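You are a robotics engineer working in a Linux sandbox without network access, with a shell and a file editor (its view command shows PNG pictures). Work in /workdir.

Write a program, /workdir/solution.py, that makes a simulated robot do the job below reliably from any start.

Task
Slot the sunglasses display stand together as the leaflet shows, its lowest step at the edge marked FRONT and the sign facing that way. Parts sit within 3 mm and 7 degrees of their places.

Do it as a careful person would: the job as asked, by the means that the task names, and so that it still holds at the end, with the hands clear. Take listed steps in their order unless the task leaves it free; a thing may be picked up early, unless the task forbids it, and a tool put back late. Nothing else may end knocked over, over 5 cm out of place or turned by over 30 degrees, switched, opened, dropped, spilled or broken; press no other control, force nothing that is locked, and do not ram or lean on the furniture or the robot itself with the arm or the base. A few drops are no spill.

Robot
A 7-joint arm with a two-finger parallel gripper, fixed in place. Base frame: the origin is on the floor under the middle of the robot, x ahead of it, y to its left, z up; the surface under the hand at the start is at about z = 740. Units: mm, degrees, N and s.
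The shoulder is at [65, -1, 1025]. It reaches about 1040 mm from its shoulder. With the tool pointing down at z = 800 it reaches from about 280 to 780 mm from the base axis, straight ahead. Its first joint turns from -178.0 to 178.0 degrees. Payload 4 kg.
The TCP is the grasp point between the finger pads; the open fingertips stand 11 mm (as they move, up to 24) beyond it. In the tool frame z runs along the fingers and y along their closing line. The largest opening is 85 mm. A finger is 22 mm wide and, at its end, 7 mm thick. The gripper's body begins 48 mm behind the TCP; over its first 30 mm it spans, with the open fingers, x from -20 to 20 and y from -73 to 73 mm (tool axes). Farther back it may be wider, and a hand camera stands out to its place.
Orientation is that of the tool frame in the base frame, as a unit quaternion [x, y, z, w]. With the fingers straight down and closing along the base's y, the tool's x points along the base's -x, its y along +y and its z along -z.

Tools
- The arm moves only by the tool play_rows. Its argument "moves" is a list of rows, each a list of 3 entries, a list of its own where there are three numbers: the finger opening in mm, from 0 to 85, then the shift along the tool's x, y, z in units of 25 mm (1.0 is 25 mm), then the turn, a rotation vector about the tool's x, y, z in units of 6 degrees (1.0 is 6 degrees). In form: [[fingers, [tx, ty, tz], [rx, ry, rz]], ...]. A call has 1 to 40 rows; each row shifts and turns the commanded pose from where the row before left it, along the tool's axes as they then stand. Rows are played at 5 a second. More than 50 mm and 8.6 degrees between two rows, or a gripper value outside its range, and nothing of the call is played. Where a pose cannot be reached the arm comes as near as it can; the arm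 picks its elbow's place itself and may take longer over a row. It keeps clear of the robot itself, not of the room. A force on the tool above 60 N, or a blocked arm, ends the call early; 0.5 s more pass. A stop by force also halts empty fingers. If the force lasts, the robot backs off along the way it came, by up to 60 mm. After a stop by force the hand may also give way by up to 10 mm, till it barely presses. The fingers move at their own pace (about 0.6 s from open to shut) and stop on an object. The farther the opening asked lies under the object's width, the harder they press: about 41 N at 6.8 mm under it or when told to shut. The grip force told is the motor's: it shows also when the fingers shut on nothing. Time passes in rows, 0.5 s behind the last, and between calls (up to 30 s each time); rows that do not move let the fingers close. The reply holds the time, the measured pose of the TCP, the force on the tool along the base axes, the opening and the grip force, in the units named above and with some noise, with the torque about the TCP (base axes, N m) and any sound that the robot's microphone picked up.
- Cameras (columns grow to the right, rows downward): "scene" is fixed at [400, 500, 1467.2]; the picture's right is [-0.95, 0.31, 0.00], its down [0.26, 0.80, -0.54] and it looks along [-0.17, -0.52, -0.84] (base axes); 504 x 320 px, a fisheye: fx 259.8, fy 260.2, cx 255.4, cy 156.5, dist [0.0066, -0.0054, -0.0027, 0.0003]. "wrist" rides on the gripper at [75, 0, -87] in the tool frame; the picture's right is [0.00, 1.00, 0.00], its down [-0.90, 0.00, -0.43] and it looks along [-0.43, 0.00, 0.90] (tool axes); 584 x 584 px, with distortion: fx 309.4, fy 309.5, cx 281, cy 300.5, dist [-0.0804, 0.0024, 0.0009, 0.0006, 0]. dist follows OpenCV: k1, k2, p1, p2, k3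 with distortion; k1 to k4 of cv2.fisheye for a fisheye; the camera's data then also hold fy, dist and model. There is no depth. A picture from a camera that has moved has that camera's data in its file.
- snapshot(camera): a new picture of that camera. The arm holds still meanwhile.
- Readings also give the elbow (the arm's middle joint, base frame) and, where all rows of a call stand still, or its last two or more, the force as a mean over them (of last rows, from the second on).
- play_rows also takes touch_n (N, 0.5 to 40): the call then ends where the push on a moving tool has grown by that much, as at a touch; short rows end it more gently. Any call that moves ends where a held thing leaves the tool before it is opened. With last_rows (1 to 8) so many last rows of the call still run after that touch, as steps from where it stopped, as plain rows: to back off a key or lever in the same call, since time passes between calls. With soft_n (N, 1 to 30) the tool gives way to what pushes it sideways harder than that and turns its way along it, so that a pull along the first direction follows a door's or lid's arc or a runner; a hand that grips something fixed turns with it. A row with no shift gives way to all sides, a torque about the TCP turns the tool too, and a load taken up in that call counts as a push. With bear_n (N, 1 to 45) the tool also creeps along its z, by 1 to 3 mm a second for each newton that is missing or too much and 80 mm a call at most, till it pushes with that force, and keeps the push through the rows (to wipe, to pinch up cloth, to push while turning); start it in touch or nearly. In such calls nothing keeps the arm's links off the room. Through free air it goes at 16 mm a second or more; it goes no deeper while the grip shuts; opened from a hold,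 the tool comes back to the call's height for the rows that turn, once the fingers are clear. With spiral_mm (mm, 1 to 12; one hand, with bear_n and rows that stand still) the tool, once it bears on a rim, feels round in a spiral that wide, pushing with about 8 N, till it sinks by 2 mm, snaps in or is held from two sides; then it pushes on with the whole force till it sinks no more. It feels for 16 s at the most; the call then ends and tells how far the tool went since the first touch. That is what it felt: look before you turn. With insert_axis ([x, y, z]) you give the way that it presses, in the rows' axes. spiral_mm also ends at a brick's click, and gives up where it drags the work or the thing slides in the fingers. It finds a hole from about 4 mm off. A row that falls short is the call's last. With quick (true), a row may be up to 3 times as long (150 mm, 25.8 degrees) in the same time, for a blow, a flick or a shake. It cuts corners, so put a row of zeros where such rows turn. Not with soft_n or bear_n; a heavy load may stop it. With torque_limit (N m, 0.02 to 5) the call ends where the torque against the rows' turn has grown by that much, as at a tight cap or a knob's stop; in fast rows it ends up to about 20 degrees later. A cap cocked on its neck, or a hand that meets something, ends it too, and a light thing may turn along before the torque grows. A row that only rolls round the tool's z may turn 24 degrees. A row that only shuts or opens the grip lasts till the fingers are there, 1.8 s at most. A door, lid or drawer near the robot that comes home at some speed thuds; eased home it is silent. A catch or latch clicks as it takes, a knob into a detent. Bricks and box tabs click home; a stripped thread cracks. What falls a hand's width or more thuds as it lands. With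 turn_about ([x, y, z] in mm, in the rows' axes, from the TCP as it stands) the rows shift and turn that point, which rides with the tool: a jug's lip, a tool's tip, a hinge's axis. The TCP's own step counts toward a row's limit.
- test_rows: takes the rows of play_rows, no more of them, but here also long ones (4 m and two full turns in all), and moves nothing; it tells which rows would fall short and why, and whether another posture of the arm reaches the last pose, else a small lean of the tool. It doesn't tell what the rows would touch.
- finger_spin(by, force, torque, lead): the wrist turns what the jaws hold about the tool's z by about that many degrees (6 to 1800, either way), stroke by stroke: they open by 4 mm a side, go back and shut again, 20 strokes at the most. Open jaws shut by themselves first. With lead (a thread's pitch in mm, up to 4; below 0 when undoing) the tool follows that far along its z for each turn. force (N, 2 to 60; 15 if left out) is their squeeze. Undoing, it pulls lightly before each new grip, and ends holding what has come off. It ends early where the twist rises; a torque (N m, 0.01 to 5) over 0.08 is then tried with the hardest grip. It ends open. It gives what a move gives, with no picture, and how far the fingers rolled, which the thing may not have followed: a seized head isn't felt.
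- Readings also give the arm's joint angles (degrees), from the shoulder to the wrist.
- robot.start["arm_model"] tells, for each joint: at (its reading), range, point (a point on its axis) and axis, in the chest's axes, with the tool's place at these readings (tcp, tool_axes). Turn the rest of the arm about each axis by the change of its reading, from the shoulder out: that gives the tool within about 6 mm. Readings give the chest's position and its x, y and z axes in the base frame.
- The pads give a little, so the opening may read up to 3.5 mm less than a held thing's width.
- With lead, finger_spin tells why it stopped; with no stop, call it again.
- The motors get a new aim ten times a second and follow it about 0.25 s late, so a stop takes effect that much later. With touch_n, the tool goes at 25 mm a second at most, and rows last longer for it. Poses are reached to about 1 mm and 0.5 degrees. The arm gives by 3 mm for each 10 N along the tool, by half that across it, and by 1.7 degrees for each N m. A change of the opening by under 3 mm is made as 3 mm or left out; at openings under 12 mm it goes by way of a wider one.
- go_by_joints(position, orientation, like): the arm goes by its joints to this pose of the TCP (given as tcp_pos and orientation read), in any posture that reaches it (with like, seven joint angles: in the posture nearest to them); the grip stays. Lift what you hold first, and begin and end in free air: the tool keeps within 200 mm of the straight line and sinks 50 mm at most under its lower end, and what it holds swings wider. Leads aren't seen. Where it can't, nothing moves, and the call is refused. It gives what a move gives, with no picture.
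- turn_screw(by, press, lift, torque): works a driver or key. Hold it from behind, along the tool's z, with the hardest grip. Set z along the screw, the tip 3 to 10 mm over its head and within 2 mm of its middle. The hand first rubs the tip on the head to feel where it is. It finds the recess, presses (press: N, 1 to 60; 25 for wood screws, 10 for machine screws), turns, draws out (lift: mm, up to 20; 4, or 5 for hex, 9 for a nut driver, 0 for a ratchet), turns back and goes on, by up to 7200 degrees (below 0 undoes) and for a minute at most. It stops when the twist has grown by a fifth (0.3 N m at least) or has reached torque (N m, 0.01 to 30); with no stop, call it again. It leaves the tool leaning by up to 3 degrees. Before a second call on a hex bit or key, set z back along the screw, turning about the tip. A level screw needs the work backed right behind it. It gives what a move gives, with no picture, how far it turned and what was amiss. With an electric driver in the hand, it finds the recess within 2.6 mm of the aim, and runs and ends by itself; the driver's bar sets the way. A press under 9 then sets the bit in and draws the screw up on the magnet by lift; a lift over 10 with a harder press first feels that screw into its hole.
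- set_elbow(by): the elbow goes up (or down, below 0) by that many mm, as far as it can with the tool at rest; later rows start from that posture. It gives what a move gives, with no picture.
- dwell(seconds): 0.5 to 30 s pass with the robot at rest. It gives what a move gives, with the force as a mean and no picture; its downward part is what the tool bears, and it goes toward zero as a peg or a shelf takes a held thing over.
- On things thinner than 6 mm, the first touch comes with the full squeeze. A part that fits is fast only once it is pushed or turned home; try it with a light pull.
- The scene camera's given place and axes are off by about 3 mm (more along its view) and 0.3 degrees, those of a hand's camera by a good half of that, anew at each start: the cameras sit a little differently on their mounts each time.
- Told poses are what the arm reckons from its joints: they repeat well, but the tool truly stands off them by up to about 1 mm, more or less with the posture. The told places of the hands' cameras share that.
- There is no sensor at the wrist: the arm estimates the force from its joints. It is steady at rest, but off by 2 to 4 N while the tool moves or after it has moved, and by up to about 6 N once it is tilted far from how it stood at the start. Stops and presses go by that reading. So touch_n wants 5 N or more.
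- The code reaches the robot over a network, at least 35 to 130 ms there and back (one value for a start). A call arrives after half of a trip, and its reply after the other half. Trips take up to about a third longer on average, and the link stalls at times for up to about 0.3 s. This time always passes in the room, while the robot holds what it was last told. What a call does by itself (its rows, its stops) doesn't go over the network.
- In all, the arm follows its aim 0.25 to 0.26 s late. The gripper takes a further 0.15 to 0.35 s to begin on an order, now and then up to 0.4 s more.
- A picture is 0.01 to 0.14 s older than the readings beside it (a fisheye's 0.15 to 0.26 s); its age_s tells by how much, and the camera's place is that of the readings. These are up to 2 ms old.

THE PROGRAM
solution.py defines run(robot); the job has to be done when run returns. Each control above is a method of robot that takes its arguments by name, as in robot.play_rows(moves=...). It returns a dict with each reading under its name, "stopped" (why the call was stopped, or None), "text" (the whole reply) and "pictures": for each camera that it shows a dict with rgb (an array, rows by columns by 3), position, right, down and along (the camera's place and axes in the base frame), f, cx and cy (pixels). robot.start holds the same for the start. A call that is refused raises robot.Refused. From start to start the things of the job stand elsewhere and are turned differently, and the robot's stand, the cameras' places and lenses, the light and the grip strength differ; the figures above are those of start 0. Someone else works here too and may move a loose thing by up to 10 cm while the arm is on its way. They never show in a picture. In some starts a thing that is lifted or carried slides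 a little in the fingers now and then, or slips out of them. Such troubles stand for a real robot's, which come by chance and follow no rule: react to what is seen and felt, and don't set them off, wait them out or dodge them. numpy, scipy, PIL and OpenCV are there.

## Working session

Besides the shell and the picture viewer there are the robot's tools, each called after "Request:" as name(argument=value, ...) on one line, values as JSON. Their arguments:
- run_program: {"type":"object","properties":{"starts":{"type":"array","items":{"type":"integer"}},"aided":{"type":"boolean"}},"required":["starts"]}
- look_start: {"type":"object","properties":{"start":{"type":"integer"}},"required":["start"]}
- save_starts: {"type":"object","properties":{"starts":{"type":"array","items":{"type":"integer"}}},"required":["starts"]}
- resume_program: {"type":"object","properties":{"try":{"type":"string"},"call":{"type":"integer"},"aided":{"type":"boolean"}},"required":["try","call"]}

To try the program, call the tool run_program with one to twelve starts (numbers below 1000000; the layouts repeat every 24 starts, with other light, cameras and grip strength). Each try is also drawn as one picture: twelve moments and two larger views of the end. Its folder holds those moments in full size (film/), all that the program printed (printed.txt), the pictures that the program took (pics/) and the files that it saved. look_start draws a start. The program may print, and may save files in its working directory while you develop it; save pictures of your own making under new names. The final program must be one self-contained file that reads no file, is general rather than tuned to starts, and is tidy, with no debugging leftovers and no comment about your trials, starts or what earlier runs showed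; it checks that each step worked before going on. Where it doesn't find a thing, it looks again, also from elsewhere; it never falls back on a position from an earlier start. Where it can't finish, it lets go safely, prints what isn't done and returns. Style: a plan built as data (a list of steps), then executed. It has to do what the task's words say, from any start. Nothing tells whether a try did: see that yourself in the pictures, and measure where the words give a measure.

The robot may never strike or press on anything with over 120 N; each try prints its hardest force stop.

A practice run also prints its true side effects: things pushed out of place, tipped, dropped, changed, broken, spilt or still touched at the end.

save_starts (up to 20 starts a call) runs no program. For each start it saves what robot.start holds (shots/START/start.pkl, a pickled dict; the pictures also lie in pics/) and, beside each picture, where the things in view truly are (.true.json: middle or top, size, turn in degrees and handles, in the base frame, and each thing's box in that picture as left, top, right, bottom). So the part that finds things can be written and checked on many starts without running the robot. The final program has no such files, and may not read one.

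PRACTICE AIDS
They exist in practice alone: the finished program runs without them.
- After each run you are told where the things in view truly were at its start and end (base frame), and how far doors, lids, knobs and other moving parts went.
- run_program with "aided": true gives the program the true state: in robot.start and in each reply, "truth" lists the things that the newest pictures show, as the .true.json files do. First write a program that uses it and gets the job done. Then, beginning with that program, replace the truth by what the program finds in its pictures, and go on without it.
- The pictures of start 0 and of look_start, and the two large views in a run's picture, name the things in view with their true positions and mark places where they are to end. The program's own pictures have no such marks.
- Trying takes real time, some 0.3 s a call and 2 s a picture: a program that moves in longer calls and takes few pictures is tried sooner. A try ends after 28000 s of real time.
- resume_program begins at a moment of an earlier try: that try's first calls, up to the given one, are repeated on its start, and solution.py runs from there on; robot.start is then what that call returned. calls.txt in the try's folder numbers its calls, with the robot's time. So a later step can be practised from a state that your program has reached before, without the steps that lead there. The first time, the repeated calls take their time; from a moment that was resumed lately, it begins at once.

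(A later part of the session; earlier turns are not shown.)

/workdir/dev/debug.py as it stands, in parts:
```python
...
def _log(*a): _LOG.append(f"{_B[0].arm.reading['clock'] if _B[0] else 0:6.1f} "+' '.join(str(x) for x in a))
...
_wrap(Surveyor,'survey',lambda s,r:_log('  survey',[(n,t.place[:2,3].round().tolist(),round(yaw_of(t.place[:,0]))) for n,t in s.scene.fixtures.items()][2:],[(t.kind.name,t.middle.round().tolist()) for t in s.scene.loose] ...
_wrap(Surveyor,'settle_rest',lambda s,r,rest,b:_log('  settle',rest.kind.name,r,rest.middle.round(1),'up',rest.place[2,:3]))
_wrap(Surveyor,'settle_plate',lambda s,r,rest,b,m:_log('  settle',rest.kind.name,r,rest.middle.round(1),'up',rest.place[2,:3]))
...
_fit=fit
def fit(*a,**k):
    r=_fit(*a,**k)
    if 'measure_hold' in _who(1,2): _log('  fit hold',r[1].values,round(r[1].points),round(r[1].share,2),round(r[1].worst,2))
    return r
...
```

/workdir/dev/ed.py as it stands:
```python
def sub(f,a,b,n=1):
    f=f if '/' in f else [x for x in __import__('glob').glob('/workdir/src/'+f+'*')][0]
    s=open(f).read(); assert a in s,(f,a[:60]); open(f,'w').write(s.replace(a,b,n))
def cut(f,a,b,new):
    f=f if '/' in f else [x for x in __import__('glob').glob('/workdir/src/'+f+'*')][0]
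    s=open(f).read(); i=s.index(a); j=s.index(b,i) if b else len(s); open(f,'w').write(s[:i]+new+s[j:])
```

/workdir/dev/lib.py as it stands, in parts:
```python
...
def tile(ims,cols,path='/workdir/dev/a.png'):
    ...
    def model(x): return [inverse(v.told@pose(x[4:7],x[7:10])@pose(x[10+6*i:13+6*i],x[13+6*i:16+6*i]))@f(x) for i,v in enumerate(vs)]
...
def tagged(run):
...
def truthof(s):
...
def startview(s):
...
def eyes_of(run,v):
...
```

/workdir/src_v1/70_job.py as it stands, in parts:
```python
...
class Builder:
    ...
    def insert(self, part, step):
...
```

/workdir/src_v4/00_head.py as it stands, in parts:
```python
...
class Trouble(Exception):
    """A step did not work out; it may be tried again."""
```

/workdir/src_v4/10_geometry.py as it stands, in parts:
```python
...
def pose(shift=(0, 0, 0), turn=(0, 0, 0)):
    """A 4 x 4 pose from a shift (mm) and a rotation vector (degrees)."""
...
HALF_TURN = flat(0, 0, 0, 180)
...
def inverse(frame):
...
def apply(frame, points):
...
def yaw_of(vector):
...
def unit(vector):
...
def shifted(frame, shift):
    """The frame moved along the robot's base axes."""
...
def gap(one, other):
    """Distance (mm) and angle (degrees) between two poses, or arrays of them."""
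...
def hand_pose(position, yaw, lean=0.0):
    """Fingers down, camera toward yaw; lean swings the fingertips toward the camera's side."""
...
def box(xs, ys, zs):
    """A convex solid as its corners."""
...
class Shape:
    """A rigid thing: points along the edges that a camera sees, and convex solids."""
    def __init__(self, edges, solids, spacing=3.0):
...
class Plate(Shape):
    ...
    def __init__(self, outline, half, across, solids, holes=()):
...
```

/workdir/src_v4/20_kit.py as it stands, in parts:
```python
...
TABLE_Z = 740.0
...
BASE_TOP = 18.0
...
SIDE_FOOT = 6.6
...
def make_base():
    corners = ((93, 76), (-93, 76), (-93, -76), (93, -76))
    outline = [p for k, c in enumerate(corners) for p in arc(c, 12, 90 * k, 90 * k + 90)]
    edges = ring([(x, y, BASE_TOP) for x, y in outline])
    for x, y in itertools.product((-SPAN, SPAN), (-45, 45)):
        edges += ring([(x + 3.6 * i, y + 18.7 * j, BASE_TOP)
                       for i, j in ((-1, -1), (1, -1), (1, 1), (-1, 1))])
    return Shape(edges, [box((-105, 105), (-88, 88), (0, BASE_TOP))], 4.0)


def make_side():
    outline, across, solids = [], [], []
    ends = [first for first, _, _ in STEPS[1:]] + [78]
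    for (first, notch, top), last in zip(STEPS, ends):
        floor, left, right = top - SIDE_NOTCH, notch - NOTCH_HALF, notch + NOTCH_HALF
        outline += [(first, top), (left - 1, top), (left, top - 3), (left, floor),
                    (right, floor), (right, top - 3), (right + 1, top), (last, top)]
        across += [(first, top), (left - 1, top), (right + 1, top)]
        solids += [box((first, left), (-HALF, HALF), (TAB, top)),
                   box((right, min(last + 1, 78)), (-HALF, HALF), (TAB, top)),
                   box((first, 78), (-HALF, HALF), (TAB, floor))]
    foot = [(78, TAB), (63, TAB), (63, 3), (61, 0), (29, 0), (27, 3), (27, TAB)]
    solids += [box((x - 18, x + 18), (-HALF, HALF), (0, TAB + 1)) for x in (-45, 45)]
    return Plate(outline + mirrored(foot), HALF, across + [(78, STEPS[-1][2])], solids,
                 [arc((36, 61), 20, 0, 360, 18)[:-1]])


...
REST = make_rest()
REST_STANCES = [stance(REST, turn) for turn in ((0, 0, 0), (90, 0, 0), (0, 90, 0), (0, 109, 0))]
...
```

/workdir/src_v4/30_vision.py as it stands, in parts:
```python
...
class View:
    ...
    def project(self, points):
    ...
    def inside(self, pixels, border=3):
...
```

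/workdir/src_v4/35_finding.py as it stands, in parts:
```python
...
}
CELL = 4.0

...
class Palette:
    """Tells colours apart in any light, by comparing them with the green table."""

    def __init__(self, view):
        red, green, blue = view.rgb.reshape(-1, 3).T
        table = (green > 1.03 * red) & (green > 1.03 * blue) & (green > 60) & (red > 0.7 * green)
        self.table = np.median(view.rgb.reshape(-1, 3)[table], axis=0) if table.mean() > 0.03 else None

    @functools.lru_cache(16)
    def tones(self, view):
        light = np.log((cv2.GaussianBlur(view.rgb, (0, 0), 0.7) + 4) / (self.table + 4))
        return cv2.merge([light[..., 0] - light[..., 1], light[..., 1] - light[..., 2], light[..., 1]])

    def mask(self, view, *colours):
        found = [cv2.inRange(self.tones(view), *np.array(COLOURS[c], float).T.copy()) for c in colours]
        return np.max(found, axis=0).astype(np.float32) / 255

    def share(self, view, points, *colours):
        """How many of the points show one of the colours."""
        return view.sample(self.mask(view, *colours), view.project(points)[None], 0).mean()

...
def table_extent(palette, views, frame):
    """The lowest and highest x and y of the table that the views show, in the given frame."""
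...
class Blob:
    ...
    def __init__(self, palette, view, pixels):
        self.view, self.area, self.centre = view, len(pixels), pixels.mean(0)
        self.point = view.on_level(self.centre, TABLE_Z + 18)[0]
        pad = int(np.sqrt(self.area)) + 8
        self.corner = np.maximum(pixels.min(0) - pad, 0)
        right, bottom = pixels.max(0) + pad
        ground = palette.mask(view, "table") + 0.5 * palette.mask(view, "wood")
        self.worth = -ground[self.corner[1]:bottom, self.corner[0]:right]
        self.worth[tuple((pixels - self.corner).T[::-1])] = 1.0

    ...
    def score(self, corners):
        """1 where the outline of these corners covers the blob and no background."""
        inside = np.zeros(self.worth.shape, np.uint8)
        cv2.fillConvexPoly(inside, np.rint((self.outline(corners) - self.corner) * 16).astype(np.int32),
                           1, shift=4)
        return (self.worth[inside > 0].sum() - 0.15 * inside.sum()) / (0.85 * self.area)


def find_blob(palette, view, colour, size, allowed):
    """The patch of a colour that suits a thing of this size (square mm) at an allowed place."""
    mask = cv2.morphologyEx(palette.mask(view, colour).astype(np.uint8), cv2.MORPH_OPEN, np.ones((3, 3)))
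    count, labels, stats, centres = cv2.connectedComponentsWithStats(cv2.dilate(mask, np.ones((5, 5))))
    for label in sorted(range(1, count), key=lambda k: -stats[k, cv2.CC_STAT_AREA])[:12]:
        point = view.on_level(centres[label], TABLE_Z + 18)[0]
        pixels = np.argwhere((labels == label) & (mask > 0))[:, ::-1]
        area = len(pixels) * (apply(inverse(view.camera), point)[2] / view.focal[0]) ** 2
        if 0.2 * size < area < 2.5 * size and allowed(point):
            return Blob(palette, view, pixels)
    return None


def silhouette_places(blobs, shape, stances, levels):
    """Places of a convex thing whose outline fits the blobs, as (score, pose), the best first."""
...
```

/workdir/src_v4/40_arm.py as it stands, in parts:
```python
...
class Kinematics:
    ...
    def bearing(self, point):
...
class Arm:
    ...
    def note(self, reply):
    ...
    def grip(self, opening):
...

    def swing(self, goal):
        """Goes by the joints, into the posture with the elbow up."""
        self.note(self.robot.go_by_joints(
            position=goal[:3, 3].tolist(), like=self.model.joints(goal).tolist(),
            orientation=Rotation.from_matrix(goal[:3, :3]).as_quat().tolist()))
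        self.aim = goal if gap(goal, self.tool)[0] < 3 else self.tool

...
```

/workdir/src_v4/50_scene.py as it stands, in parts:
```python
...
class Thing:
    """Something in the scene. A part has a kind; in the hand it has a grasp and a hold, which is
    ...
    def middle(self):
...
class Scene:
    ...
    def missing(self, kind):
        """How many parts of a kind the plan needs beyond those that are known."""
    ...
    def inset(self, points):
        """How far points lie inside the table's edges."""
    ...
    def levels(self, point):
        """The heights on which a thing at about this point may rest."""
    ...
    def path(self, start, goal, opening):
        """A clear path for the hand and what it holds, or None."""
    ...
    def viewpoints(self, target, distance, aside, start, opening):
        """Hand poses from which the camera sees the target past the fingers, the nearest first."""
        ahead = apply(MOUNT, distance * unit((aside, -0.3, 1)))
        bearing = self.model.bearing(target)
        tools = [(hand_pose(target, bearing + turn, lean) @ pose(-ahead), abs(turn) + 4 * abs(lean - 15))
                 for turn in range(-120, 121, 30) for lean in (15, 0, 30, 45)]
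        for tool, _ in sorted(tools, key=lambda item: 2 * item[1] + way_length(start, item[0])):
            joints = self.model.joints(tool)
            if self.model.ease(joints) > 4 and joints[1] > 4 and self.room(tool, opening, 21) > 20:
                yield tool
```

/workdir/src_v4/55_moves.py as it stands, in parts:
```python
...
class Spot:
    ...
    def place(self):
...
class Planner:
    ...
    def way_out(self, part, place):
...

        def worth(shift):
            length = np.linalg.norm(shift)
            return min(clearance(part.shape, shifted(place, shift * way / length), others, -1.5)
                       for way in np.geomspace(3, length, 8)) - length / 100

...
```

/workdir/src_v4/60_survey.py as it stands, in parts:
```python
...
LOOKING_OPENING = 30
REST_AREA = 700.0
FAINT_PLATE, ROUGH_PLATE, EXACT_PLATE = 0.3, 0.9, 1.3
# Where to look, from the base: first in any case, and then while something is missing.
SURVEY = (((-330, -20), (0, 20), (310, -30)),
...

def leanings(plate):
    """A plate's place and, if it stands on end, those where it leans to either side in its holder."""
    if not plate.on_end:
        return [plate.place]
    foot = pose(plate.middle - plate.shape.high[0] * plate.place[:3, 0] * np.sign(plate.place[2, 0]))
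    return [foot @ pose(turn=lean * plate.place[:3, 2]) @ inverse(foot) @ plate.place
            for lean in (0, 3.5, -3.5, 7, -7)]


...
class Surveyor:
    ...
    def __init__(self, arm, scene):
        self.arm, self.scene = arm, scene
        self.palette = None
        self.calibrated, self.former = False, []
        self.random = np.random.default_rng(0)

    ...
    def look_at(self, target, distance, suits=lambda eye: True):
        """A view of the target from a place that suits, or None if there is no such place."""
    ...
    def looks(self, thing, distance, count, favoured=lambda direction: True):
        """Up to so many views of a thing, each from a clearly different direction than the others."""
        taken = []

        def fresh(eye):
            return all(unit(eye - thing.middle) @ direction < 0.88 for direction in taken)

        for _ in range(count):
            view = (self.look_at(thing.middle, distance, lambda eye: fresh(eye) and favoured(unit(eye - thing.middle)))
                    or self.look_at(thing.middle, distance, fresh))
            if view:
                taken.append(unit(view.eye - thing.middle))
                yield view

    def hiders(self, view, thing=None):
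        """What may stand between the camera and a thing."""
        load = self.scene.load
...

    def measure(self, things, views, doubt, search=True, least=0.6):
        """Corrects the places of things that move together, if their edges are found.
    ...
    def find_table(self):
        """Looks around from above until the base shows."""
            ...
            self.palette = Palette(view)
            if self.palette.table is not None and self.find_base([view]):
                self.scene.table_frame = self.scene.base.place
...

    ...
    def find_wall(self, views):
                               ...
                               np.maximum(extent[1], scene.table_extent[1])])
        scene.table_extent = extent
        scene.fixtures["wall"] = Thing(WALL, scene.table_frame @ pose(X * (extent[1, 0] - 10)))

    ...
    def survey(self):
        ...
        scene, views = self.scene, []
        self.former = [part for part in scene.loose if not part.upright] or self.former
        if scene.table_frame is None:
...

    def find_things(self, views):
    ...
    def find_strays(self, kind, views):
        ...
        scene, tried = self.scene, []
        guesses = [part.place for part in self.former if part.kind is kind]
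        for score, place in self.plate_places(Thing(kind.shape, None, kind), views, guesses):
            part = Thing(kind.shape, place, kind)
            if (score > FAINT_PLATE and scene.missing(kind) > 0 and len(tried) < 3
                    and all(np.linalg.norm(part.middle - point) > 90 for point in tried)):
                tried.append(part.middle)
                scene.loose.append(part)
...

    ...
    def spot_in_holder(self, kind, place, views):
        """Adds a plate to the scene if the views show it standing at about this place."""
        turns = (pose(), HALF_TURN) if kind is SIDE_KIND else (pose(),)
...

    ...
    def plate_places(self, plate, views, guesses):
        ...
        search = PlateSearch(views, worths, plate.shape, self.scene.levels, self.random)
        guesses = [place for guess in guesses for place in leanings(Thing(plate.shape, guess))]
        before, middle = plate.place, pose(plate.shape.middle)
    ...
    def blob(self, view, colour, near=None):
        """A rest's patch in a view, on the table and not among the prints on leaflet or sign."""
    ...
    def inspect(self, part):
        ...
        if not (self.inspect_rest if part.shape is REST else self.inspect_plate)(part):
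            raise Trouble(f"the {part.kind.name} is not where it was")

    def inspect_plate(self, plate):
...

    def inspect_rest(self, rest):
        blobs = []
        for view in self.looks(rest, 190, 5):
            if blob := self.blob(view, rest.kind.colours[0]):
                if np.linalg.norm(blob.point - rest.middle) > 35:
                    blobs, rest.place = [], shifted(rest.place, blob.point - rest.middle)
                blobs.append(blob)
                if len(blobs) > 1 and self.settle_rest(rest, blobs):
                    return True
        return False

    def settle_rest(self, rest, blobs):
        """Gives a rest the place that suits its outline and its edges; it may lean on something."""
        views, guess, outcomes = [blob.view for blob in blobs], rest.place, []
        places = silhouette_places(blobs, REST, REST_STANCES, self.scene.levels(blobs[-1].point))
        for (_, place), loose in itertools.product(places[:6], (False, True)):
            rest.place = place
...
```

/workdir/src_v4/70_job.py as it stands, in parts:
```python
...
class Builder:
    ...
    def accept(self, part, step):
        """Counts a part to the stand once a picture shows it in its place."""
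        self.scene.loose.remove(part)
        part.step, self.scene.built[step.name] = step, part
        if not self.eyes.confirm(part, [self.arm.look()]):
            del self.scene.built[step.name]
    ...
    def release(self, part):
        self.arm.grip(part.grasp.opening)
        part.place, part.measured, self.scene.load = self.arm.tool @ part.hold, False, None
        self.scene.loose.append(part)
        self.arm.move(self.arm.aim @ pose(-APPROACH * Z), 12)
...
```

Request:
save_starts(starts=[100,101,102,103,104,105,106,107,108,109,110,111,112,113,114,115,116,117,118,119])

```text
shots/100: start.pkl, pics/000_scene.true.json, pics/000_wrist.true.json
shots/101: start.pkl, pics/000_scene.true.json, pics/000_wrist.true.json
shots/102: start.pkl, pics/000_scene.true.json, pics/000_wrist.true.json
shots/103: start.pkl, pics/000_scene.true.json, pics/000_wrist.true.json
shots/104: start.pkl, pics/000_scene.true.json, pics/000_wrist.true.json
shots/105: start.pkl, pics/000_scene.true.json, pics/000_wrist.true.json
shots/106: start.pkl, pics/000_scene.true.json, pics/000_wrist.true.json
shots/107: start.pkl, pics/000_scene.true.json, pics/000_wrist.true.json
shots/108: start.pkl, pics/000_scene.true.json, pics/000_wrist.true.json
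shots/109: start.pkl, pics/000_scene.true.json, pics/000_wrist.true.json
shots/110: start.pkl, pics/000_scene.true.json, pics/000_wrist.true.json
shots/111: start.pkl, pics/000_scene.true.json, pics/000_wrist.true.json
shots/112: start.pkl, pics/000_scene.true.json, pics/000_wrist.true.json
shots/113: start.pkl, pics/000_scene.true.json, pics/000_wrist.true.json
shots/114: start.pkl, pics/000_scene.true.json, pics/000_wrist.true.json
shots/115: start.pkl, pics/000_scene.true.json, pics/000_wrist.true.json
shots/116: start.pkl, pics/000_scene.true.json, pics/000_wrist.true.json
shots/117: start.pkl, pics/000_scene.true.json, pics/000_wrist.true.json
shots/118: start.pkl, pics/000_scene.true.json, pics/000_wrist.true.json
shots/119: start.pkl, pics/000_scene.true.json, pics/000_wrist.true.json
```

```bash
cd /workdir; ls shots | tr '\n' ' '; df -h . | tail -1; du -sh runs
```

```text
0 1 10 100 101 102 103 104 105 106 107 108 109 11 110 111 112 113 114 115 116 117 118 119 12 13 14 15 16 17 18 19 2 20 21 22 23 3 4 5 6 7 8 9 /dev/vda        252G  5.3G   76G   7% /
3.8G	runs
```

Request:
save_starts(starts=[120,121,122,123,124,125,126,127,128,129,130,131,132,133,134,135,136,137,138,139])

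```text
shots/120: start.pkl, pics/000_scene.true.json, pics/000_wrist.true.json
shots/121: start.pkl, pics/000_scene.true.json, pics/000_wrist.true.json
shots/122: start.pkl, pics/000_scene.true.json, pics/000_wrist.true.json
shots/123: start.pkl, pics/000_scene.true.json, pics/000_wrist.true.json
shots/124: start.pkl, pics/000_scene.true.json, pics/000_wrist.true.json
shots/125: start.pkl, pics/000_scene.true.json, pics/000_wrist.true.json
shots/126: start.pkl, pics/000_scene.true.json, pics/000_wrist.true.json
shots/127: start.pkl, pics/000_scene.true.json, pics/000_wrist.true.json
shots/128: start.pkl, pics/000_scene.true.json, pics/000_wrist.true.json
shots/129: start.pkl, pics/000_scene.true.json, pics/000_wrist.true.json
shots/130: start.pkl, pics/000_scene.true.json, pics/000_wrist.true.json
shots/131: start.pkl, pics/000_scene.true.json, pics/000_wrist.true.json
shots/132: start.pkl, pics/000_scene.true.json, pics/000_wrist.true.json
shots/133: start.pkl, pics/000_scene.true.json, pics/000_wrist.true.json
shots/134: start.pkl, pics/000_scene.true.json, pics/000_wrist.true.json
shots/135: start.pkl, pics/000_scene.true.json, pics/000_wrist.true.json
shots/136: start.pkl, pics/000_scene.true.json, pics/000_wrist.true.json
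shots/137: start.pkl, pics/000_scene.true.json, pics/000_wrist.true.json
shots/138: start.pkl, pics/000_scene.true.json, pics/000_wrist.true.json
shots/139: start.pkl, pics/000_scene.true.json, pics/000_wrist.true.json
```

```bash
cd /workdir/dev; cat > t.py <<'E'
from lib import *
rows=[]
for s in sorted(int(d.split('/')[-1]) for d in glob.glob('/workdir/shots/*')):
    v=startview(s); p=Palette(v)
    g=v.rgb[:330]
    rows.append((s,p.table,(g[...,0]>250).mean(),((g[...,0]>250)&(g[...,1]>250)).mean(),p.mask(v,'wood')[:330].mean(),np.median(v.rgb[540:,200:380].reshape(-1,3),0)))
for r in sorted(rows,key=lambda r:-(r[1][1] if r[1] is not None else 0)): print(r[0],r[1],'%.2f %.2f %.2f'%r[2:5],r[5])
E
python3 t.py
```

```text
Traceback (most recent call last):
  File "/workdir/dev/t.py", line 6, in <module>
    rows.append((s,p.table,(g[...,0]>250).mean(),((g[...,0]>250)&(g[...,1]>250)).mean(),p.mask(v,'wood')[:330].mean(),np.median(v.rgb[540:,200:380].reshape(-1,3),0)))
                                                                                        ~~~~~~^^^^^^^^^^
  File "<string>", line 620, in mask
  File "<string>", line 616, in tones
TypeError: unsupported operand type(s) for +: 'NoneType' and 'int'
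```

```bash
cd /workdir/dev; cat > t.py <<'E'
from lib import *
rows=[];ims=[]
for s in sorted(int(d.split('/')[-1]) for d in glob.glob('/workdir/shots/*')):
    v=startview(s); p=Palette(v)
    g=v.rgb[:330]
    if p.table is None: print(s,'NO TABLE'); p.table=np.array([255,255,255.])
    rows.append((s,p.table,(g[...,0]>250).mean(),((g[...,0]>250)&(g[...,1]>250)).mean(),p.mask(v,'wood')[:330].mean(),v))
rows.sort(key=lambda r:-r[1][1])
print('; '.join(f'{r[0]} {r[1].astype(int)} '+'%.2f %.2f %.2f'%r[2:5] for r in rows))
for r in rows:
    im=cv2.resize(r[5].rgb[...,::-1].astype('u1'),(175,175),interpolation=cv2.INTER_AREA).copy(); cv2.putText(im,str(r[0]),(3,170),0,.5,(0,0,255)); ims.append(im)
tile(ims,8)
E
python3 t.py
```

```text
102 NO TABLE
117 NO TABLE
138 NO TABLE
102 [255 255 255] 0.05 0.00 0.06; 117 [255 255 255] 0.00 0.00 0.04; 138 [255 255 255] 0.09 0.00 0.08; 111 [209 220 187] 0.16 0.07 0.04; 128 [201 210 181] 0.02 0.01 0.00; 17 [191 209 180] 0.10 0.03 0.02; 11 [200 208 165] 0.13 0.09 0.03; 132 [183 207 190] 0.10 0.05 0.09; 20 [184 206 182] 0.12 0.07 0.08; 136 [186 204 183] 0.12 0.05 0.08; 112 [186 202 178] 0.10 0.04 0.09; 104 [176 195 175] 0.00 0.00 0.01; 127 [182 195 166] 0.10 0.05 0.05; 118 [167 190 164] 0.00 0.00 0.06; 2 [172 187 161] 0.10 0.06 0.07; 124 [176 187 153] 0.12 0.04 0.15; 133 [163 187 171] 0.07 0.05 0.04; 107 [166 186 154] 0.02 0.01 0.07; 114 [173 185 159] 0.03 0.00 0.03; 10 [168 183 158] 0.05 0.01 0.04; 22 [170 183 152] 0.13 0.02 0.17; 103 [171 182 156] 0.14 0.05 0.15; 113 [155 182 166] 0.14 0.06 0.16; 9 [169 181 151] 0.04 0.01 0.05; 120 [164 180 153] 0.06 0.01 0.07; 137 [162 178 157] 0.11 0.02 0.15; 106 [167 177 150] 0.03 0.00 0.03; 122 [164 177 150] 0.02 0.01 0.11; 8 [162 174 150] 0.07 0.03 0.09; 16 [159 174 153] 0.08 0.02 0.14; 3 [156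 173 156] 0.06 0.00 0.09; 5 [156 173 153] 0.07 0.02 0.14; 6 [157 173 157] 0.06 0.02 0.18; 15 [159 173 149] 0.06 0.02 0.13; 23 [160 171 139] 0.05 0.01 0.12; 116 [160 171 146] 0.06 0.02 0.06; 123 [156 171 145] 0.06 0.02 0.05; 126 [165 171 146] 0.00 0.00 0.07; 7 [155 170 141] 0.00 0.00 0.16; 129 [161 170 143] 0.05 0.00 0.09; 139 [149 170 151] 0.03 0.00 0.16; 125 [160 169 150] 0.00 0.00 0.11; 134 [160 168 145] 0.00 0.00 0.06; 13 [145 164 142] 0.04 0.00 0.11; 110 [144 164 148] 0.03 0.00 0.07; 4 [147 163 141] 0.05 0.00 0.16; 100 [153 163 136] 0.10 0.00 0.12; 101 [147 161 144] 0.00 0.00 0.14; 108 [155 161 134] 0.03 0.00 0.10; 0 [150 160 131] 0.00 0.00 0.12; 14 [149 159 131] 0.04 0.00 0.14; 19 [146 159 140] 0.07 0.02 0.16; 12 [142 157 139] 0.00 0.00 0.11; 109 [131 157 142] 0.00 0.00 0.20; 130 [139 156 143] 0.00 0.00 0.10; 18 [136 152 134] 0.00 0.00 0.07; 105 [142 151 128] 0.00 0.00 0.15; 115 [143 148 117] 0.02 0.00 0.12; 119 [128 146 131] 0.00 0.00 0.12; 131 [139 146 120] 0.04 0.00 0.15; 135 [135 146 128] 0.00 0.00 0.11; 1 [138 144 117] 0.00 0.00 0.14; 21 [130 143 127] 0.00 0.00 0.12; 121 [125 138 123] 0.00 0.00 0.11
```

View /workdir/dev/a.png

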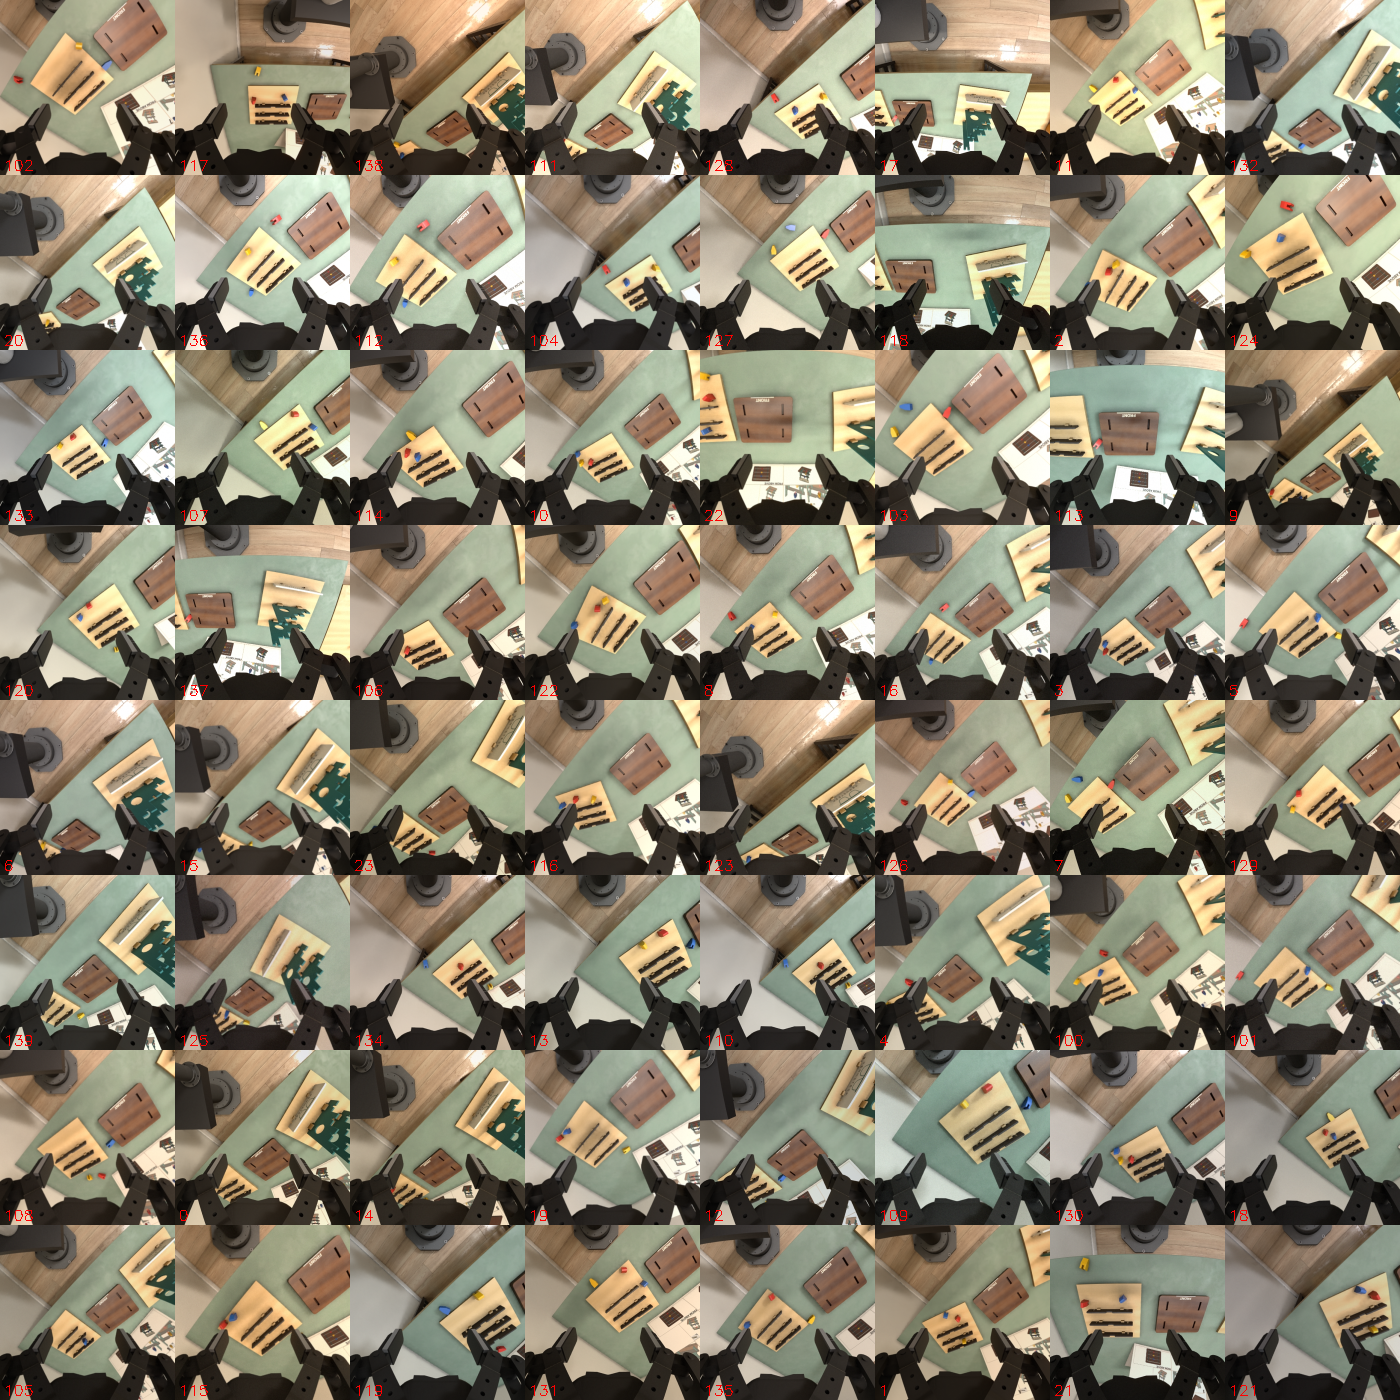

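```bash
cd /workdir/dev; cat > t.py <<'E'
from lib import *
def table_of(v):
    rgb=v.rgb.reshape(-1,3); r,g,b=np.log(rgb+4).T
    plain=(rgb[:,1]>70)&(rgb.max(1)<248)&(g-r<0.35)&(g>b)
    top=np.percentile((g-r)[plain],85)
    sel=plain&(np.abs(g-r-top)<0.04)
    return np.median(rgb[sel],0),sel.mean()
out=[]
for s in sorted(int(d.split('/')[-1]) for d in glob.glob('/workdir/shots/*')):
    v=startview(s); p=Palette(v); t,m=table_of(v)
    d=np.log(t/p.table) if p.table is not None else np.full(3,9.)
    if abs(d[0]-d[1])>.015 or abs(d[1]-d[2])>.015 or abs(d[1])>.08: print(s,p.table,t,round(m,2))
for run in ('021_start11','021_start1','021_start13'):
    vs=tagged(run); print(run)
    for v in vs[:12]: print('  ',*table_of(v),np.median(v.rgb[540:,200:380].reshape(-1,3),0),round(v.rgb.mean()))
E
python3 t.py
```

```text
11 [200. 208. 165.] [203. 206. 164.] 0.28
102 None [163. 166. 137.] 0.31
117 None [150. 152. 123.] 0.21
138 None [167. 166. 131.] 0.16
021_start11
   [208. 212. 168.] 0.30777057140176395 [52. 43. 32.] 150
   [203. 207. 166.] 0.30772659035466315 [48. 40. 31.] 146
   [225. 229. 182.] 0.1969735175455057 [61. 51. 39.] 173
   [211. 214. 170.] 0.2611037483580409 [54. 45. 34.] 159
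   [192. 197. 157.] 0.35178680334021395 [46. 36. 25.] 137
   [201. 205. 163.] 0.33432046350159506 [51. 42. 30.] 134
   [201. 206. 164.] 0.3018214017639332 [40. 33. 22.] 144
   [204. 207. 165.] 0.2918142475136048 [52. 43. 31.] 145
   [194. 197. 157.] 0.2137889378870332 [47. 38. 27.] 137
   [212. 216. 170.] 0.26264308500656786 [63. 53. 41.] 160
   [210. 214. 169.] 0.23456265246762995 [50. 43. 35.] 132
   [227. 231. 184.] 0.2674927284668793 [58. 50. 39.] 151
021_start1
   [152. 157. 128.] 0.2904361747044474 [33. 28. 20.] 111
   [159. 165. 134.] 0.3301686526552824 [43. 37. 28.] 121
   [149. 154. 125.] 0.3353408237943329 [32.  27.  19.5] 116
   [134. 138. 111.] 0.2864045787202102 [31. 26. 19.] 110
   [156. 163. 133.] 0.4097596875586414 [32. 26. 18.] 111
   [132. 136. 110.] 0.32359788421842745 [28. 23. 15.] 90
   [151. 156. 127.] 0.3823477669356352 [32. 26. 18.] 102
   [161. 168. 137.] 0.4633315349971852 [32. 27. 20.] 118
   [139. 145. 118.] 0.41083282510790015 [50. 44. 38.] 108
   [136. 142. 116.] 0.3960288046537812 [51. 45. 39.] 106
   [159. 166. 135.] 0.3613336226308876 [59. 52. 43.] 126
   [139. 144. 116.] 0.24428246387689997 [36. 30. 23.] 99
021_start13
   [129. 145. 126.] 0.24346148433101894 [32. 30. 26.] 113
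   [150. 170. 150.] 0.305753307374742 [47. 45. 40.] 126
   [141. 160. 140.] 0.3487755676487146 [32. 30. 25.] 119
   [129. 146. 127.] 0.30126137643085005 [29. 28. 24.] 115
   [130. 149. 130.] 0.3873440138862826 [26. 24. 19.] 97
   [142. 161. 141.] 0.34219600300243946 [28. 27. 22.] 103
   [140. 159. 139.] 0.3629843779320698 [34. 32. 27.] 109
   [146. 166. 146.] 0.3871915462563333 [29. 28. 23.] 124
   [146. 167. 146.] 0.42534657065115405 [54. 53. 49.] 127
   [162. 184. 162.] 0.38668429817977107 [66. 64. 61.] 141
   [146. 166. 146.] 0.4241590823794333 [29. 28. 23.] 126
   [145. 165. 144.] 0.3257793441546256 [58. 57. 54.] 120
```

```bash
cd /workdir/dev; cat > e1.py <<'E'
from ed import *
cut('35','''    def __init__(self, view):
        red, green, blue''','''    def mask(''','''    def __init__(self, view):
        rgb = view.rgb.reshape(-1, 3)
        red, green, blue = np.log(rgb + 4).T
        plain = (rgb[:, 1] > 70) & (rgb.max(1) < CLIPPED) & (green - red < 0.35) & (green > blue)
        plain[0] = True
        greenest = np.percentile((green - red)[plain], 85, method="lower")
        self.table = np.median(rgb[plain & (np.abs(green - red - greenest) < 0.04)], axis=0)

    @functools.lru_cache(16)
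    def tones(self, view):
        """The measures of COLOURS for each pixel; where red is clipped, the colour is a warm one."""
        rgb = cv2.GaussianBlur(view.rgb, (0, 0), 0.7)
        red, green, blue = cv2.split(np.log((rgb + 4) / (self.table + 4)))
        warmth = np.where(rgb[..., 0] > CLIPPED, np.maximum(red - green, 0.15), red - green)
        return cv2.merge([warmth, green - blue, green])

''')
sub('35','CELL = 4.0','CLIPPED = 248\nCELL = 4.0')
sub('60','if self.palette.table is not None and self.find_base','if self.find_base')
E
python3 e1.py; cat > t.py <<'E'
from lib import *
COL={'table':(0,140,0),'brown':(20,60,120),'wood':(120,190,230),'white':(255,255,255),'cream':(200,200,255),'teal':(140,120,0),'grey':(110,110,110),'black':(50,50,50),'red':(0,0,255),'yellow':(0,255,255),'blue':(255,0,0)}
def classes(p,v):
    im=np.zeros(v.rgb.shape,'u1'); im[:]=(200,0,200)
    for c in ('grey','black','brown','table','teal','cream','white','wood','red','yellow','blue'): im[p.mask(v,c)>.5]=COL[c]
    return im
if __name__=='__main__':
    run=[r.split('/')[-1] for r in glob.glob('/workdir/runs/'+sys.argv[1]+'*')][0]
    vs=tagged(run); p=Palette(vs[0]); idx=[int(a) for a in sys.argv[2:]]; print(p.table)
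    tile([cv2.resize(x[:420],None,fx=.8,fy=.8,interpolation=cv2.INTER_AREA) for x in [vs[i].rgb[...,::-1].astype('u1') for i in idx]+[classes(p,vs[i]) for i in idx]],len(idx))
E
cp t.py cls.py; python3 cls.py 021_start11 1 2 3; python3 - <<'E'
import sys; sys.path.insert(0,'/workdir/dev')
from lib import *
vs=tagged('021_start11')
for i,pts in ((2,[(480,210),(500,300),(430,310),(60,220),(330,60),(476,368)]),(3,[(300,220),(250,260),(60,60),(331,305)]),(1,[(250,250),(300,230),(230,130)])):
    print(i,[vs[i].rgb[y,x].astype(int).tolist() for x,y in pts])
E
grep -n "inspect_rest" ../runs/021_start11/log.txt | head -12
```

```text
[208. 212. 168.]
2 [[255, 255, 187], [255, 255, 178], [253, 255, 207], [252, 210, 136], [253, 254, 254], [254, 254, 121]]
3 [[255, 224, 152], [254, 253, 197], [255, 255, 255], [254, 234, 65]]
1 [[237, 186, 123], [118, 119, 92], [159, 183, 152]]
817: 579.6 look#63 look_at<looks<inspect_rest
819: 583.1 look#64 look_at<looks<inspect_rest
941: 719.4 look#78 look_at<looks<inspect_rest
943: 722.8 look#79 look_at<looks<inspect_rest
970: 756.1 look#83 look_at<looks<inspect_rest
972: 768.5 look#84 look_at<looks<inspect_rest
974: 781.9 look#85 look_at<looks<inspect_rest
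1002: 821.0 look#89 look_at<looks<inspect_rest
1004: 825.8 look#90 look_at<looks<inspect_rest
1006: 839.6 look#91 look_at<looks<inspect_rest
1034: 883.1 look#95 look_at<looks<inspect_rest
1036: 887.8 look#96 look_at<looks<inspect_rest
```

View /workdir/dev/a.png

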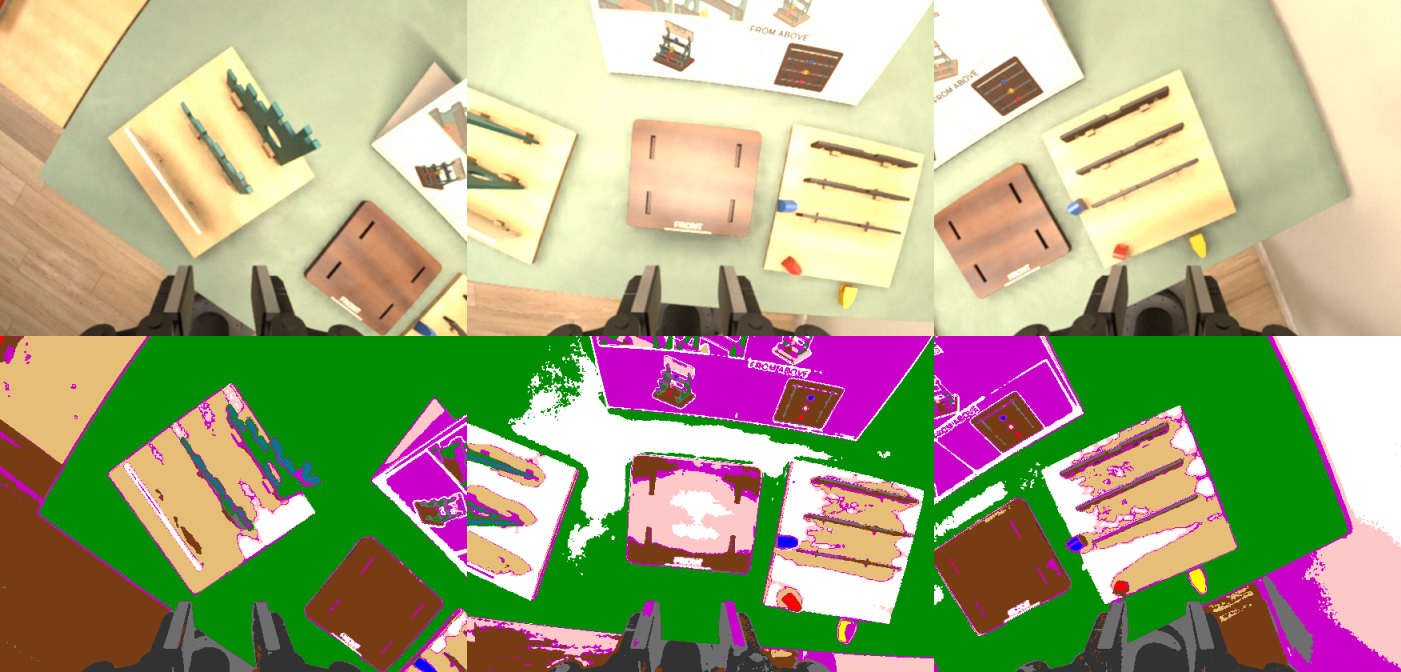

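```bash
cd /workdir/dev; cat > e1.py <<'E'
from ed import *
cut('35','''    @functools.lru_cache(16)
    def tones''','''    def mask(''','''    @functools.lru_cache(16)
    def tones(self, view):
        """The measures of COLOURS for each pixel.

        Where red is clipped, only blue tells: much of it is white, little of it is wood or
        yellow, and what lies between is glare of no known colour.
        """
        rgb = cv2.GaussianBlur(view.rgb, (0, 0), 0.7)
        red, green, blue = cv2.split(np.log((rgb + 4) / (self.table + 4)))
        warmth, depth, clipped = red - green, green - blue, rgb > CLIPPED
        depth = np.where(clipped[..., 1], np.maximum(1.5 * depth, -0.15), depth)
        guess = np.where((depth > -0.08) & (depth < 0.09), np.inf, np.maximum(warmth, 0.15))
        return cv2.merge([np.where(clipped[..., 0], guess, warmth), depth, green])

''')
E
python3 e1.py; python3 - <<'E'
import sys; sys.path.insert(0,'/workdir/dev')
from cls import *
vs=tagged('021_start11'); p=Palette(vs[0]); ims=[];cl=[]
for i in (83,84,85,89,90,91):
    v=vs[i]; P=[t[1] for t in v.extra['things'] if t[2].startswith('yellow')][0]; c=v.project(apply(P,REST.middle)).astype(int)
    cr=lambda im: cv2.resize(im[max(c[1]-70,0):c[1]+70,max(c[0]-70,0):c[0]+70],(230,230))
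    ims.append(cr(v.rgb[...,::-1].astype('u1'))); cl.append(cr(classes(p,v)))
big=[cv2.resize(classes(p,vs[i])[:390],(460,307)) for i in (1,2,3)]
cv2.imwrite('/workdir/dev/a.png',np.vstack([np.hstack(ims),np.hstack(cl),np.hstack(big)]))
E
```

```text
(no output)
```

View /workdir/dev/a.png

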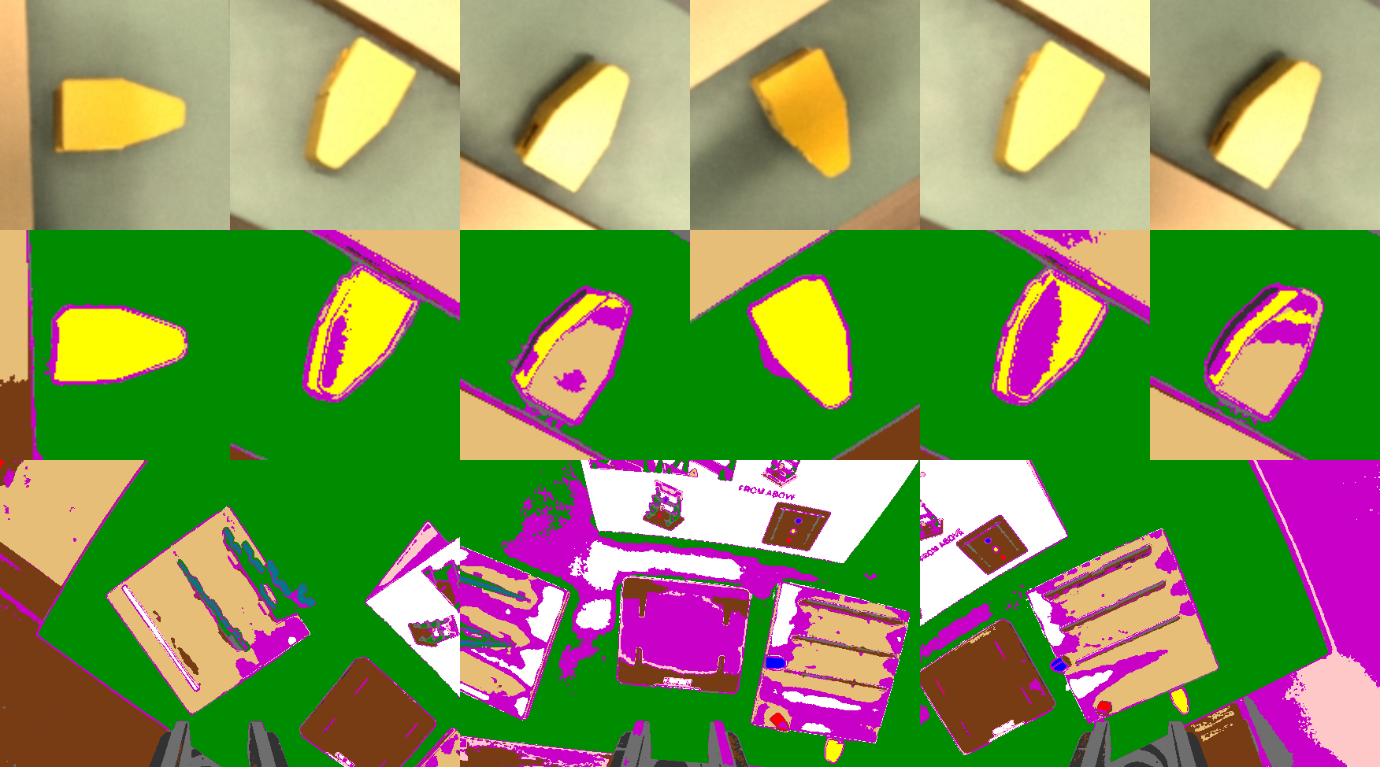

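```bash
cd /workdir/dev; cat > e1.py <<'E'
from ed import *
# glare is neutral for outlines
sub('35','''        ground = palette.mask(view, "table") + 0.5 * palette.mask(view, "wood")
        self.worth = -ground[self.corner[1]:bottom, self.corner[0]:right]
''','''        ground = palette.mask(view, "table") + 0.5 * palette.mask(view, "wood") + 0.15
        ground[view.rgb[..., 1] > CLIPPED] = 0
        self.worth = -ground[self.corner[1]:bottom, self.corner[0]:right]
''')
sub('35','self.worth[tuple((pixels - self.corner).T[::-1])] = 1.0','self.worth[tuple((pixels - self.corner).T[::-1])] = 0.85')
sub('35','''        return (self.worth[inside > 0].sum() - 0.15 * inside.sum()) / (0.85 * self.area)''','''        return self.worth[inside > 0].sum() / (0.85 * self.area)''')
sub('35','pad = int(np.sqrt(self.area)) + 8','pad = int(40 * view.focal[0] / np.linalg.norm(self.point - view.eye))')
sub('35','if 0.2 * size < area','if 0.15 * size < area')
# base slots
cut('20','''    return Shape(edges, [box((-105, 105), (-88, 88), (0, BASE_TOP))], 4.0)''','''

def make_side''','''    solids = [box((-105, 105), (-88, 88), (0, SIDE_FOOT))]
    solids += [box(xs, (-88, 88), (0, BASE_TOP)) for xs in ((-105, -73.6), (-66.4, 66.4), (73.6, 105))]
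    solids += [box((-105, 105), ys, (0, BASE_TOP)) for ys in ((-88, -63.7), (-26.3, 26.3), (63.7, 88))]
    return Shape(edges, solids, 4.0)
''')
# viewpoints vary
sub('50','''        bearing = self.model.bearing(target)
        tools = [(hand_pose(target, bearing + turn, lean) @ pose(-ahead), abs(turn) + 4 * abs(lean - 15))
''','''        bearing, sway = self.model.bearing(target) + self.random.uniform(-12, 12), self.random.uniform(-5, 5)
        tools = [(hand_pose(target, bearing + turn, lean + sway) @ pose(-ahead), abs(turn) + 4 * abs(lean - 15))
''')
cut('60','''def leanings(plate):''','''def fit(''','''def leanings(shape, place):
    """A plate's place and, if it stands, those where it leans to either side in its slot."""
    if abs(place[2, 1]) > 0.3:
        return [place]
    foot = pose((*apply(place, shape.middle)[:2], apply(place, shape.corners)[:, 2].min()))
    return [foot @ pose(turn=lean * np.cross(Z, place[:3, 1])) @ inverse(foot) @ place
            for lean in (0, 3.5, -3.5, 7, -7)]


''')
sub('60','leanings(Thing(plate.shape, guess))','leanings(plate.shape, guess)')
cut('60','''        taken = []

        def fresh''','''    def hiders(''','''        def suits(eye, likeness, picky):
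            direction = unit(eye - thing.middle)
            return (favoured(direction) or not picky) and all(direction @ other < likeness for other in taken)

        taken = []
        for _ in range(count):
            for likeness, picky in ((0.88, True), (0.88, False), (0.97, False)):
                if view := self.look_at(thing.middle, distance, lambda eye: suits(eye, likeness, picky)):
                    taken.append(unit(view.eye - thing.middle))
                    yield view
                    break

''')
sub('60','''        scene.table_extent = extent
        scene.fixtures["wall"] = Thing(WALL, scene.table_frame @ pose(X * (extent[1, 0] - 10)))''','''        scene.table_extent = extent.clip(*LARGEST_EXTENT)
        scene.fixtures["wall"] = Thing(WALL, scene.table_frame @ pose(X * (scene.table_extent[1, 0] - 10)))''')
sub('60','REST_AREA = 700.0\n','REST_AREA = 700.0\nLARGEST_EXTENT = ((-600, -240), (600, 600))\n')
sub('60','self.calibrated, self.former = False, []','self.calibrated, self.former = False, None')
sub('60','self.former = [part for part in scene.loose if not part.upright] or self.former','self.former = scene.loose if scene.loose or scene.built else self.former')
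sub('60','guesses = [part.place for part in self.former if part.kind is kind]','guesses = [part.place for part in self.former or () if part.kind is kind]')
sub('60','''            if (score > FAINT_PLATE and scene.missing(kind) > 0 and len(tried) < 3
''','''            if (score > FAINT_PLATE and scene.missing(kind) > 0 and len(tried) < 3
                    and part.middle[2] < TABLE_Z + 200 and scene.inset(part.middle) > 0
''')
cut('60','''        """Adds a plate to the scene if the views show it standing''','''    def worth(''','''        """Adds a plate if the views show it standing at about this place; faintly will do if it is expected."""
        expected = self.former is None or any(gap(part.place, place)[0] < 12 for part in self.former)
        turns = (pose(), HALF_TURN) if kind is SIDE_KIND else (pose(),)
        parts = [Thing(kind.shape, place @ turn, kind) for turn in turns]
        matches = [self.measure([part], views, (5, 2, 0, 1, 0, 1), least=0.42 if expected else 0.6)
                   for part in parts]
        match, part = max(zip(matches, parts), key=lambda pair: pair[0].share)
        if match.good:
            part.measured = match.share > 0.6 and match.score > 1.0 and kind is not SIGN_KIND
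            self.scene.loose.append(part)

''')
sub('60','''(part):
            raise Trouble(f"the {part.kind.name} is not where it was")''','''(part):
            self.scene.loose.remove(part)
            raise Trouble(f"the {part.kind.name} is not where it was")''')
cut('60','''    def inspect_rest(''','''        places = silhouette_places(blobs, REST, REST_STANCES, self.scene.levels(blobs[-1]''','''    def inspect_rest(self, rest):
        views, blobs = [], []
        for view in self.looks(rest, 190, 5):
            if blob := self.blob(view, rest.kind.colours[0]):
                if np.linalg.norm(blob.point - rest.middle) > 35:
                    views, blobs, rest.place = [], [], shifted(rest.place, blob.point - rest.middle)
                blobs.append(blob)
            views.append(view)
            if blobs and len(views) + len(blobs) > 3 and self.settle_rest(rest, views, blobs):
                return True
        return False

    def settle_rest(self, rest, views, blobs):
        """Gives a rest the place that suits its outline and its edges; it may lean on something."""
        guess, outcomes = rest.place, []
''')
sub('70','''        self.arm.grip(part.grasp.opening)
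        part.place, part.measured''','''        self.arm.grip(part.grasp.opening)
        self.arm.rest(1.0)
        part.place, part.measured''')
sub('40','''    def swing(self''','''    def rest(self, seconds):
        self.note(self.robot.dwell(seconds=seconds))

    def swing(self''')
sub('/workdir/dev/debug.py',"lambda s,r,rest,b:_log('  settle'","lambda s,r,rest,v,b:_log('  settle'")
E
python3 e1.py; cat > t.py <<'E'
from lib import *
run='021_start11'; vs=tagged(run)
for idx in ((83,84),(84,85),(83,84,85),(89,90),(90,91)):
    e=eyes_of(run,vs[idx[0]]); rest=[p for p in e.scene.loose if p.kind.name.startswith('yellow')][0]
    V=[vs[i] for i in idx]; B=[b for v in V if (b:=e.blob(v,'yellow'))]
    print(idx,[b.area for b in B],e.settle_rest(rest,V,B),rest.middle,rest.place[2,:3],round(yaw_of(rest.place[:,2])))
e=eyes_of(run,vs[7]); 
for v in vs[1:4]: v.camera=v.camera@pose((-0.35,-1.08,2.19),(-.1,.06,.02))
e.scene.built={}; e.find_things(vs[1:4]); print([(n,t.place[:2,3].round().tolist(),round(yaw_of(t.place[:,0]))) for n,t in e.scene.fixtures.items()][2:],[(t.kind.name,t.middle.round().tolist(),t.measured) for t in e.scene.loose])
print([(t['name'],t['centre']) for t in truthof(11)])
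E
python3 t.py
```

```text
(83, 84) [2731, 2170] True [494.15  68.24 750.01] [0. 1. 0.] -138
(84, 85) [2170, 575] True [494.66  68.53 749.93] [-0.  1. -0.] -139
(83, 84, 85) [2731, 2170, 575] True [494.34  68.43 750.18] [-0.  1. -0.] -138
(89, 90) [2906, 1259] True [494.26  68.13 749.99] [-0.  1.  0.] -139
(90, 91) [1259, 556] True [494.54  68.29 749.97] [-0.  1. -0.] -139
[('base', [403.0, 414.0], -45), ('wall', [818.0, 0.0], -45), ('leaflet', [557.0, 490.0], -46), ('rail board', [580.0, 203.0], -48), ('side board', [136.0, 654.0], -64)] [('sign', [64.0, 620.0, 785.0], False), ('side', [141.0, 657.0, 838.0], True), ('side', [213.0, 692.0, 838.0], True), ('rail', [565.0, 190.0, 767.0], True), ('rail', [609.0, 228.0, 767.0], np.False_), ('rail', [652.0, 267.0, 767.0], np.False_), ('red nose rest', [441.0, 206.0, 762.0], False), ('yellow nose rest', [494.0, 68.0, 750.0], False), ('blue nose rest', [495.0, 284.0, 772.0], False)]
[('stepped side', [143.0, 657.0, 838.0]), ('stepped side', [215.0, 692.0, 838.0]), ('cross rail', [567.0, 188.0, 767.0]), ('red nose rest', [446.0, 193.0, 772.0]), ('cross rail', [611.0, 227.0, 767.0]), ('yellow nose rest', [496.0, 67.0, 750.0]), ('cross rail', [654.0, 265.0, 767.0]), ('blue nose rest', [498.0, 282.0, 772.0]), ('header sign', [67.0, 619.0, 785.0]), ('display base', [406.0, 413.0, 749.0]), ('right display stand parts board', [582.0, 201.0, 751.0])]
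```

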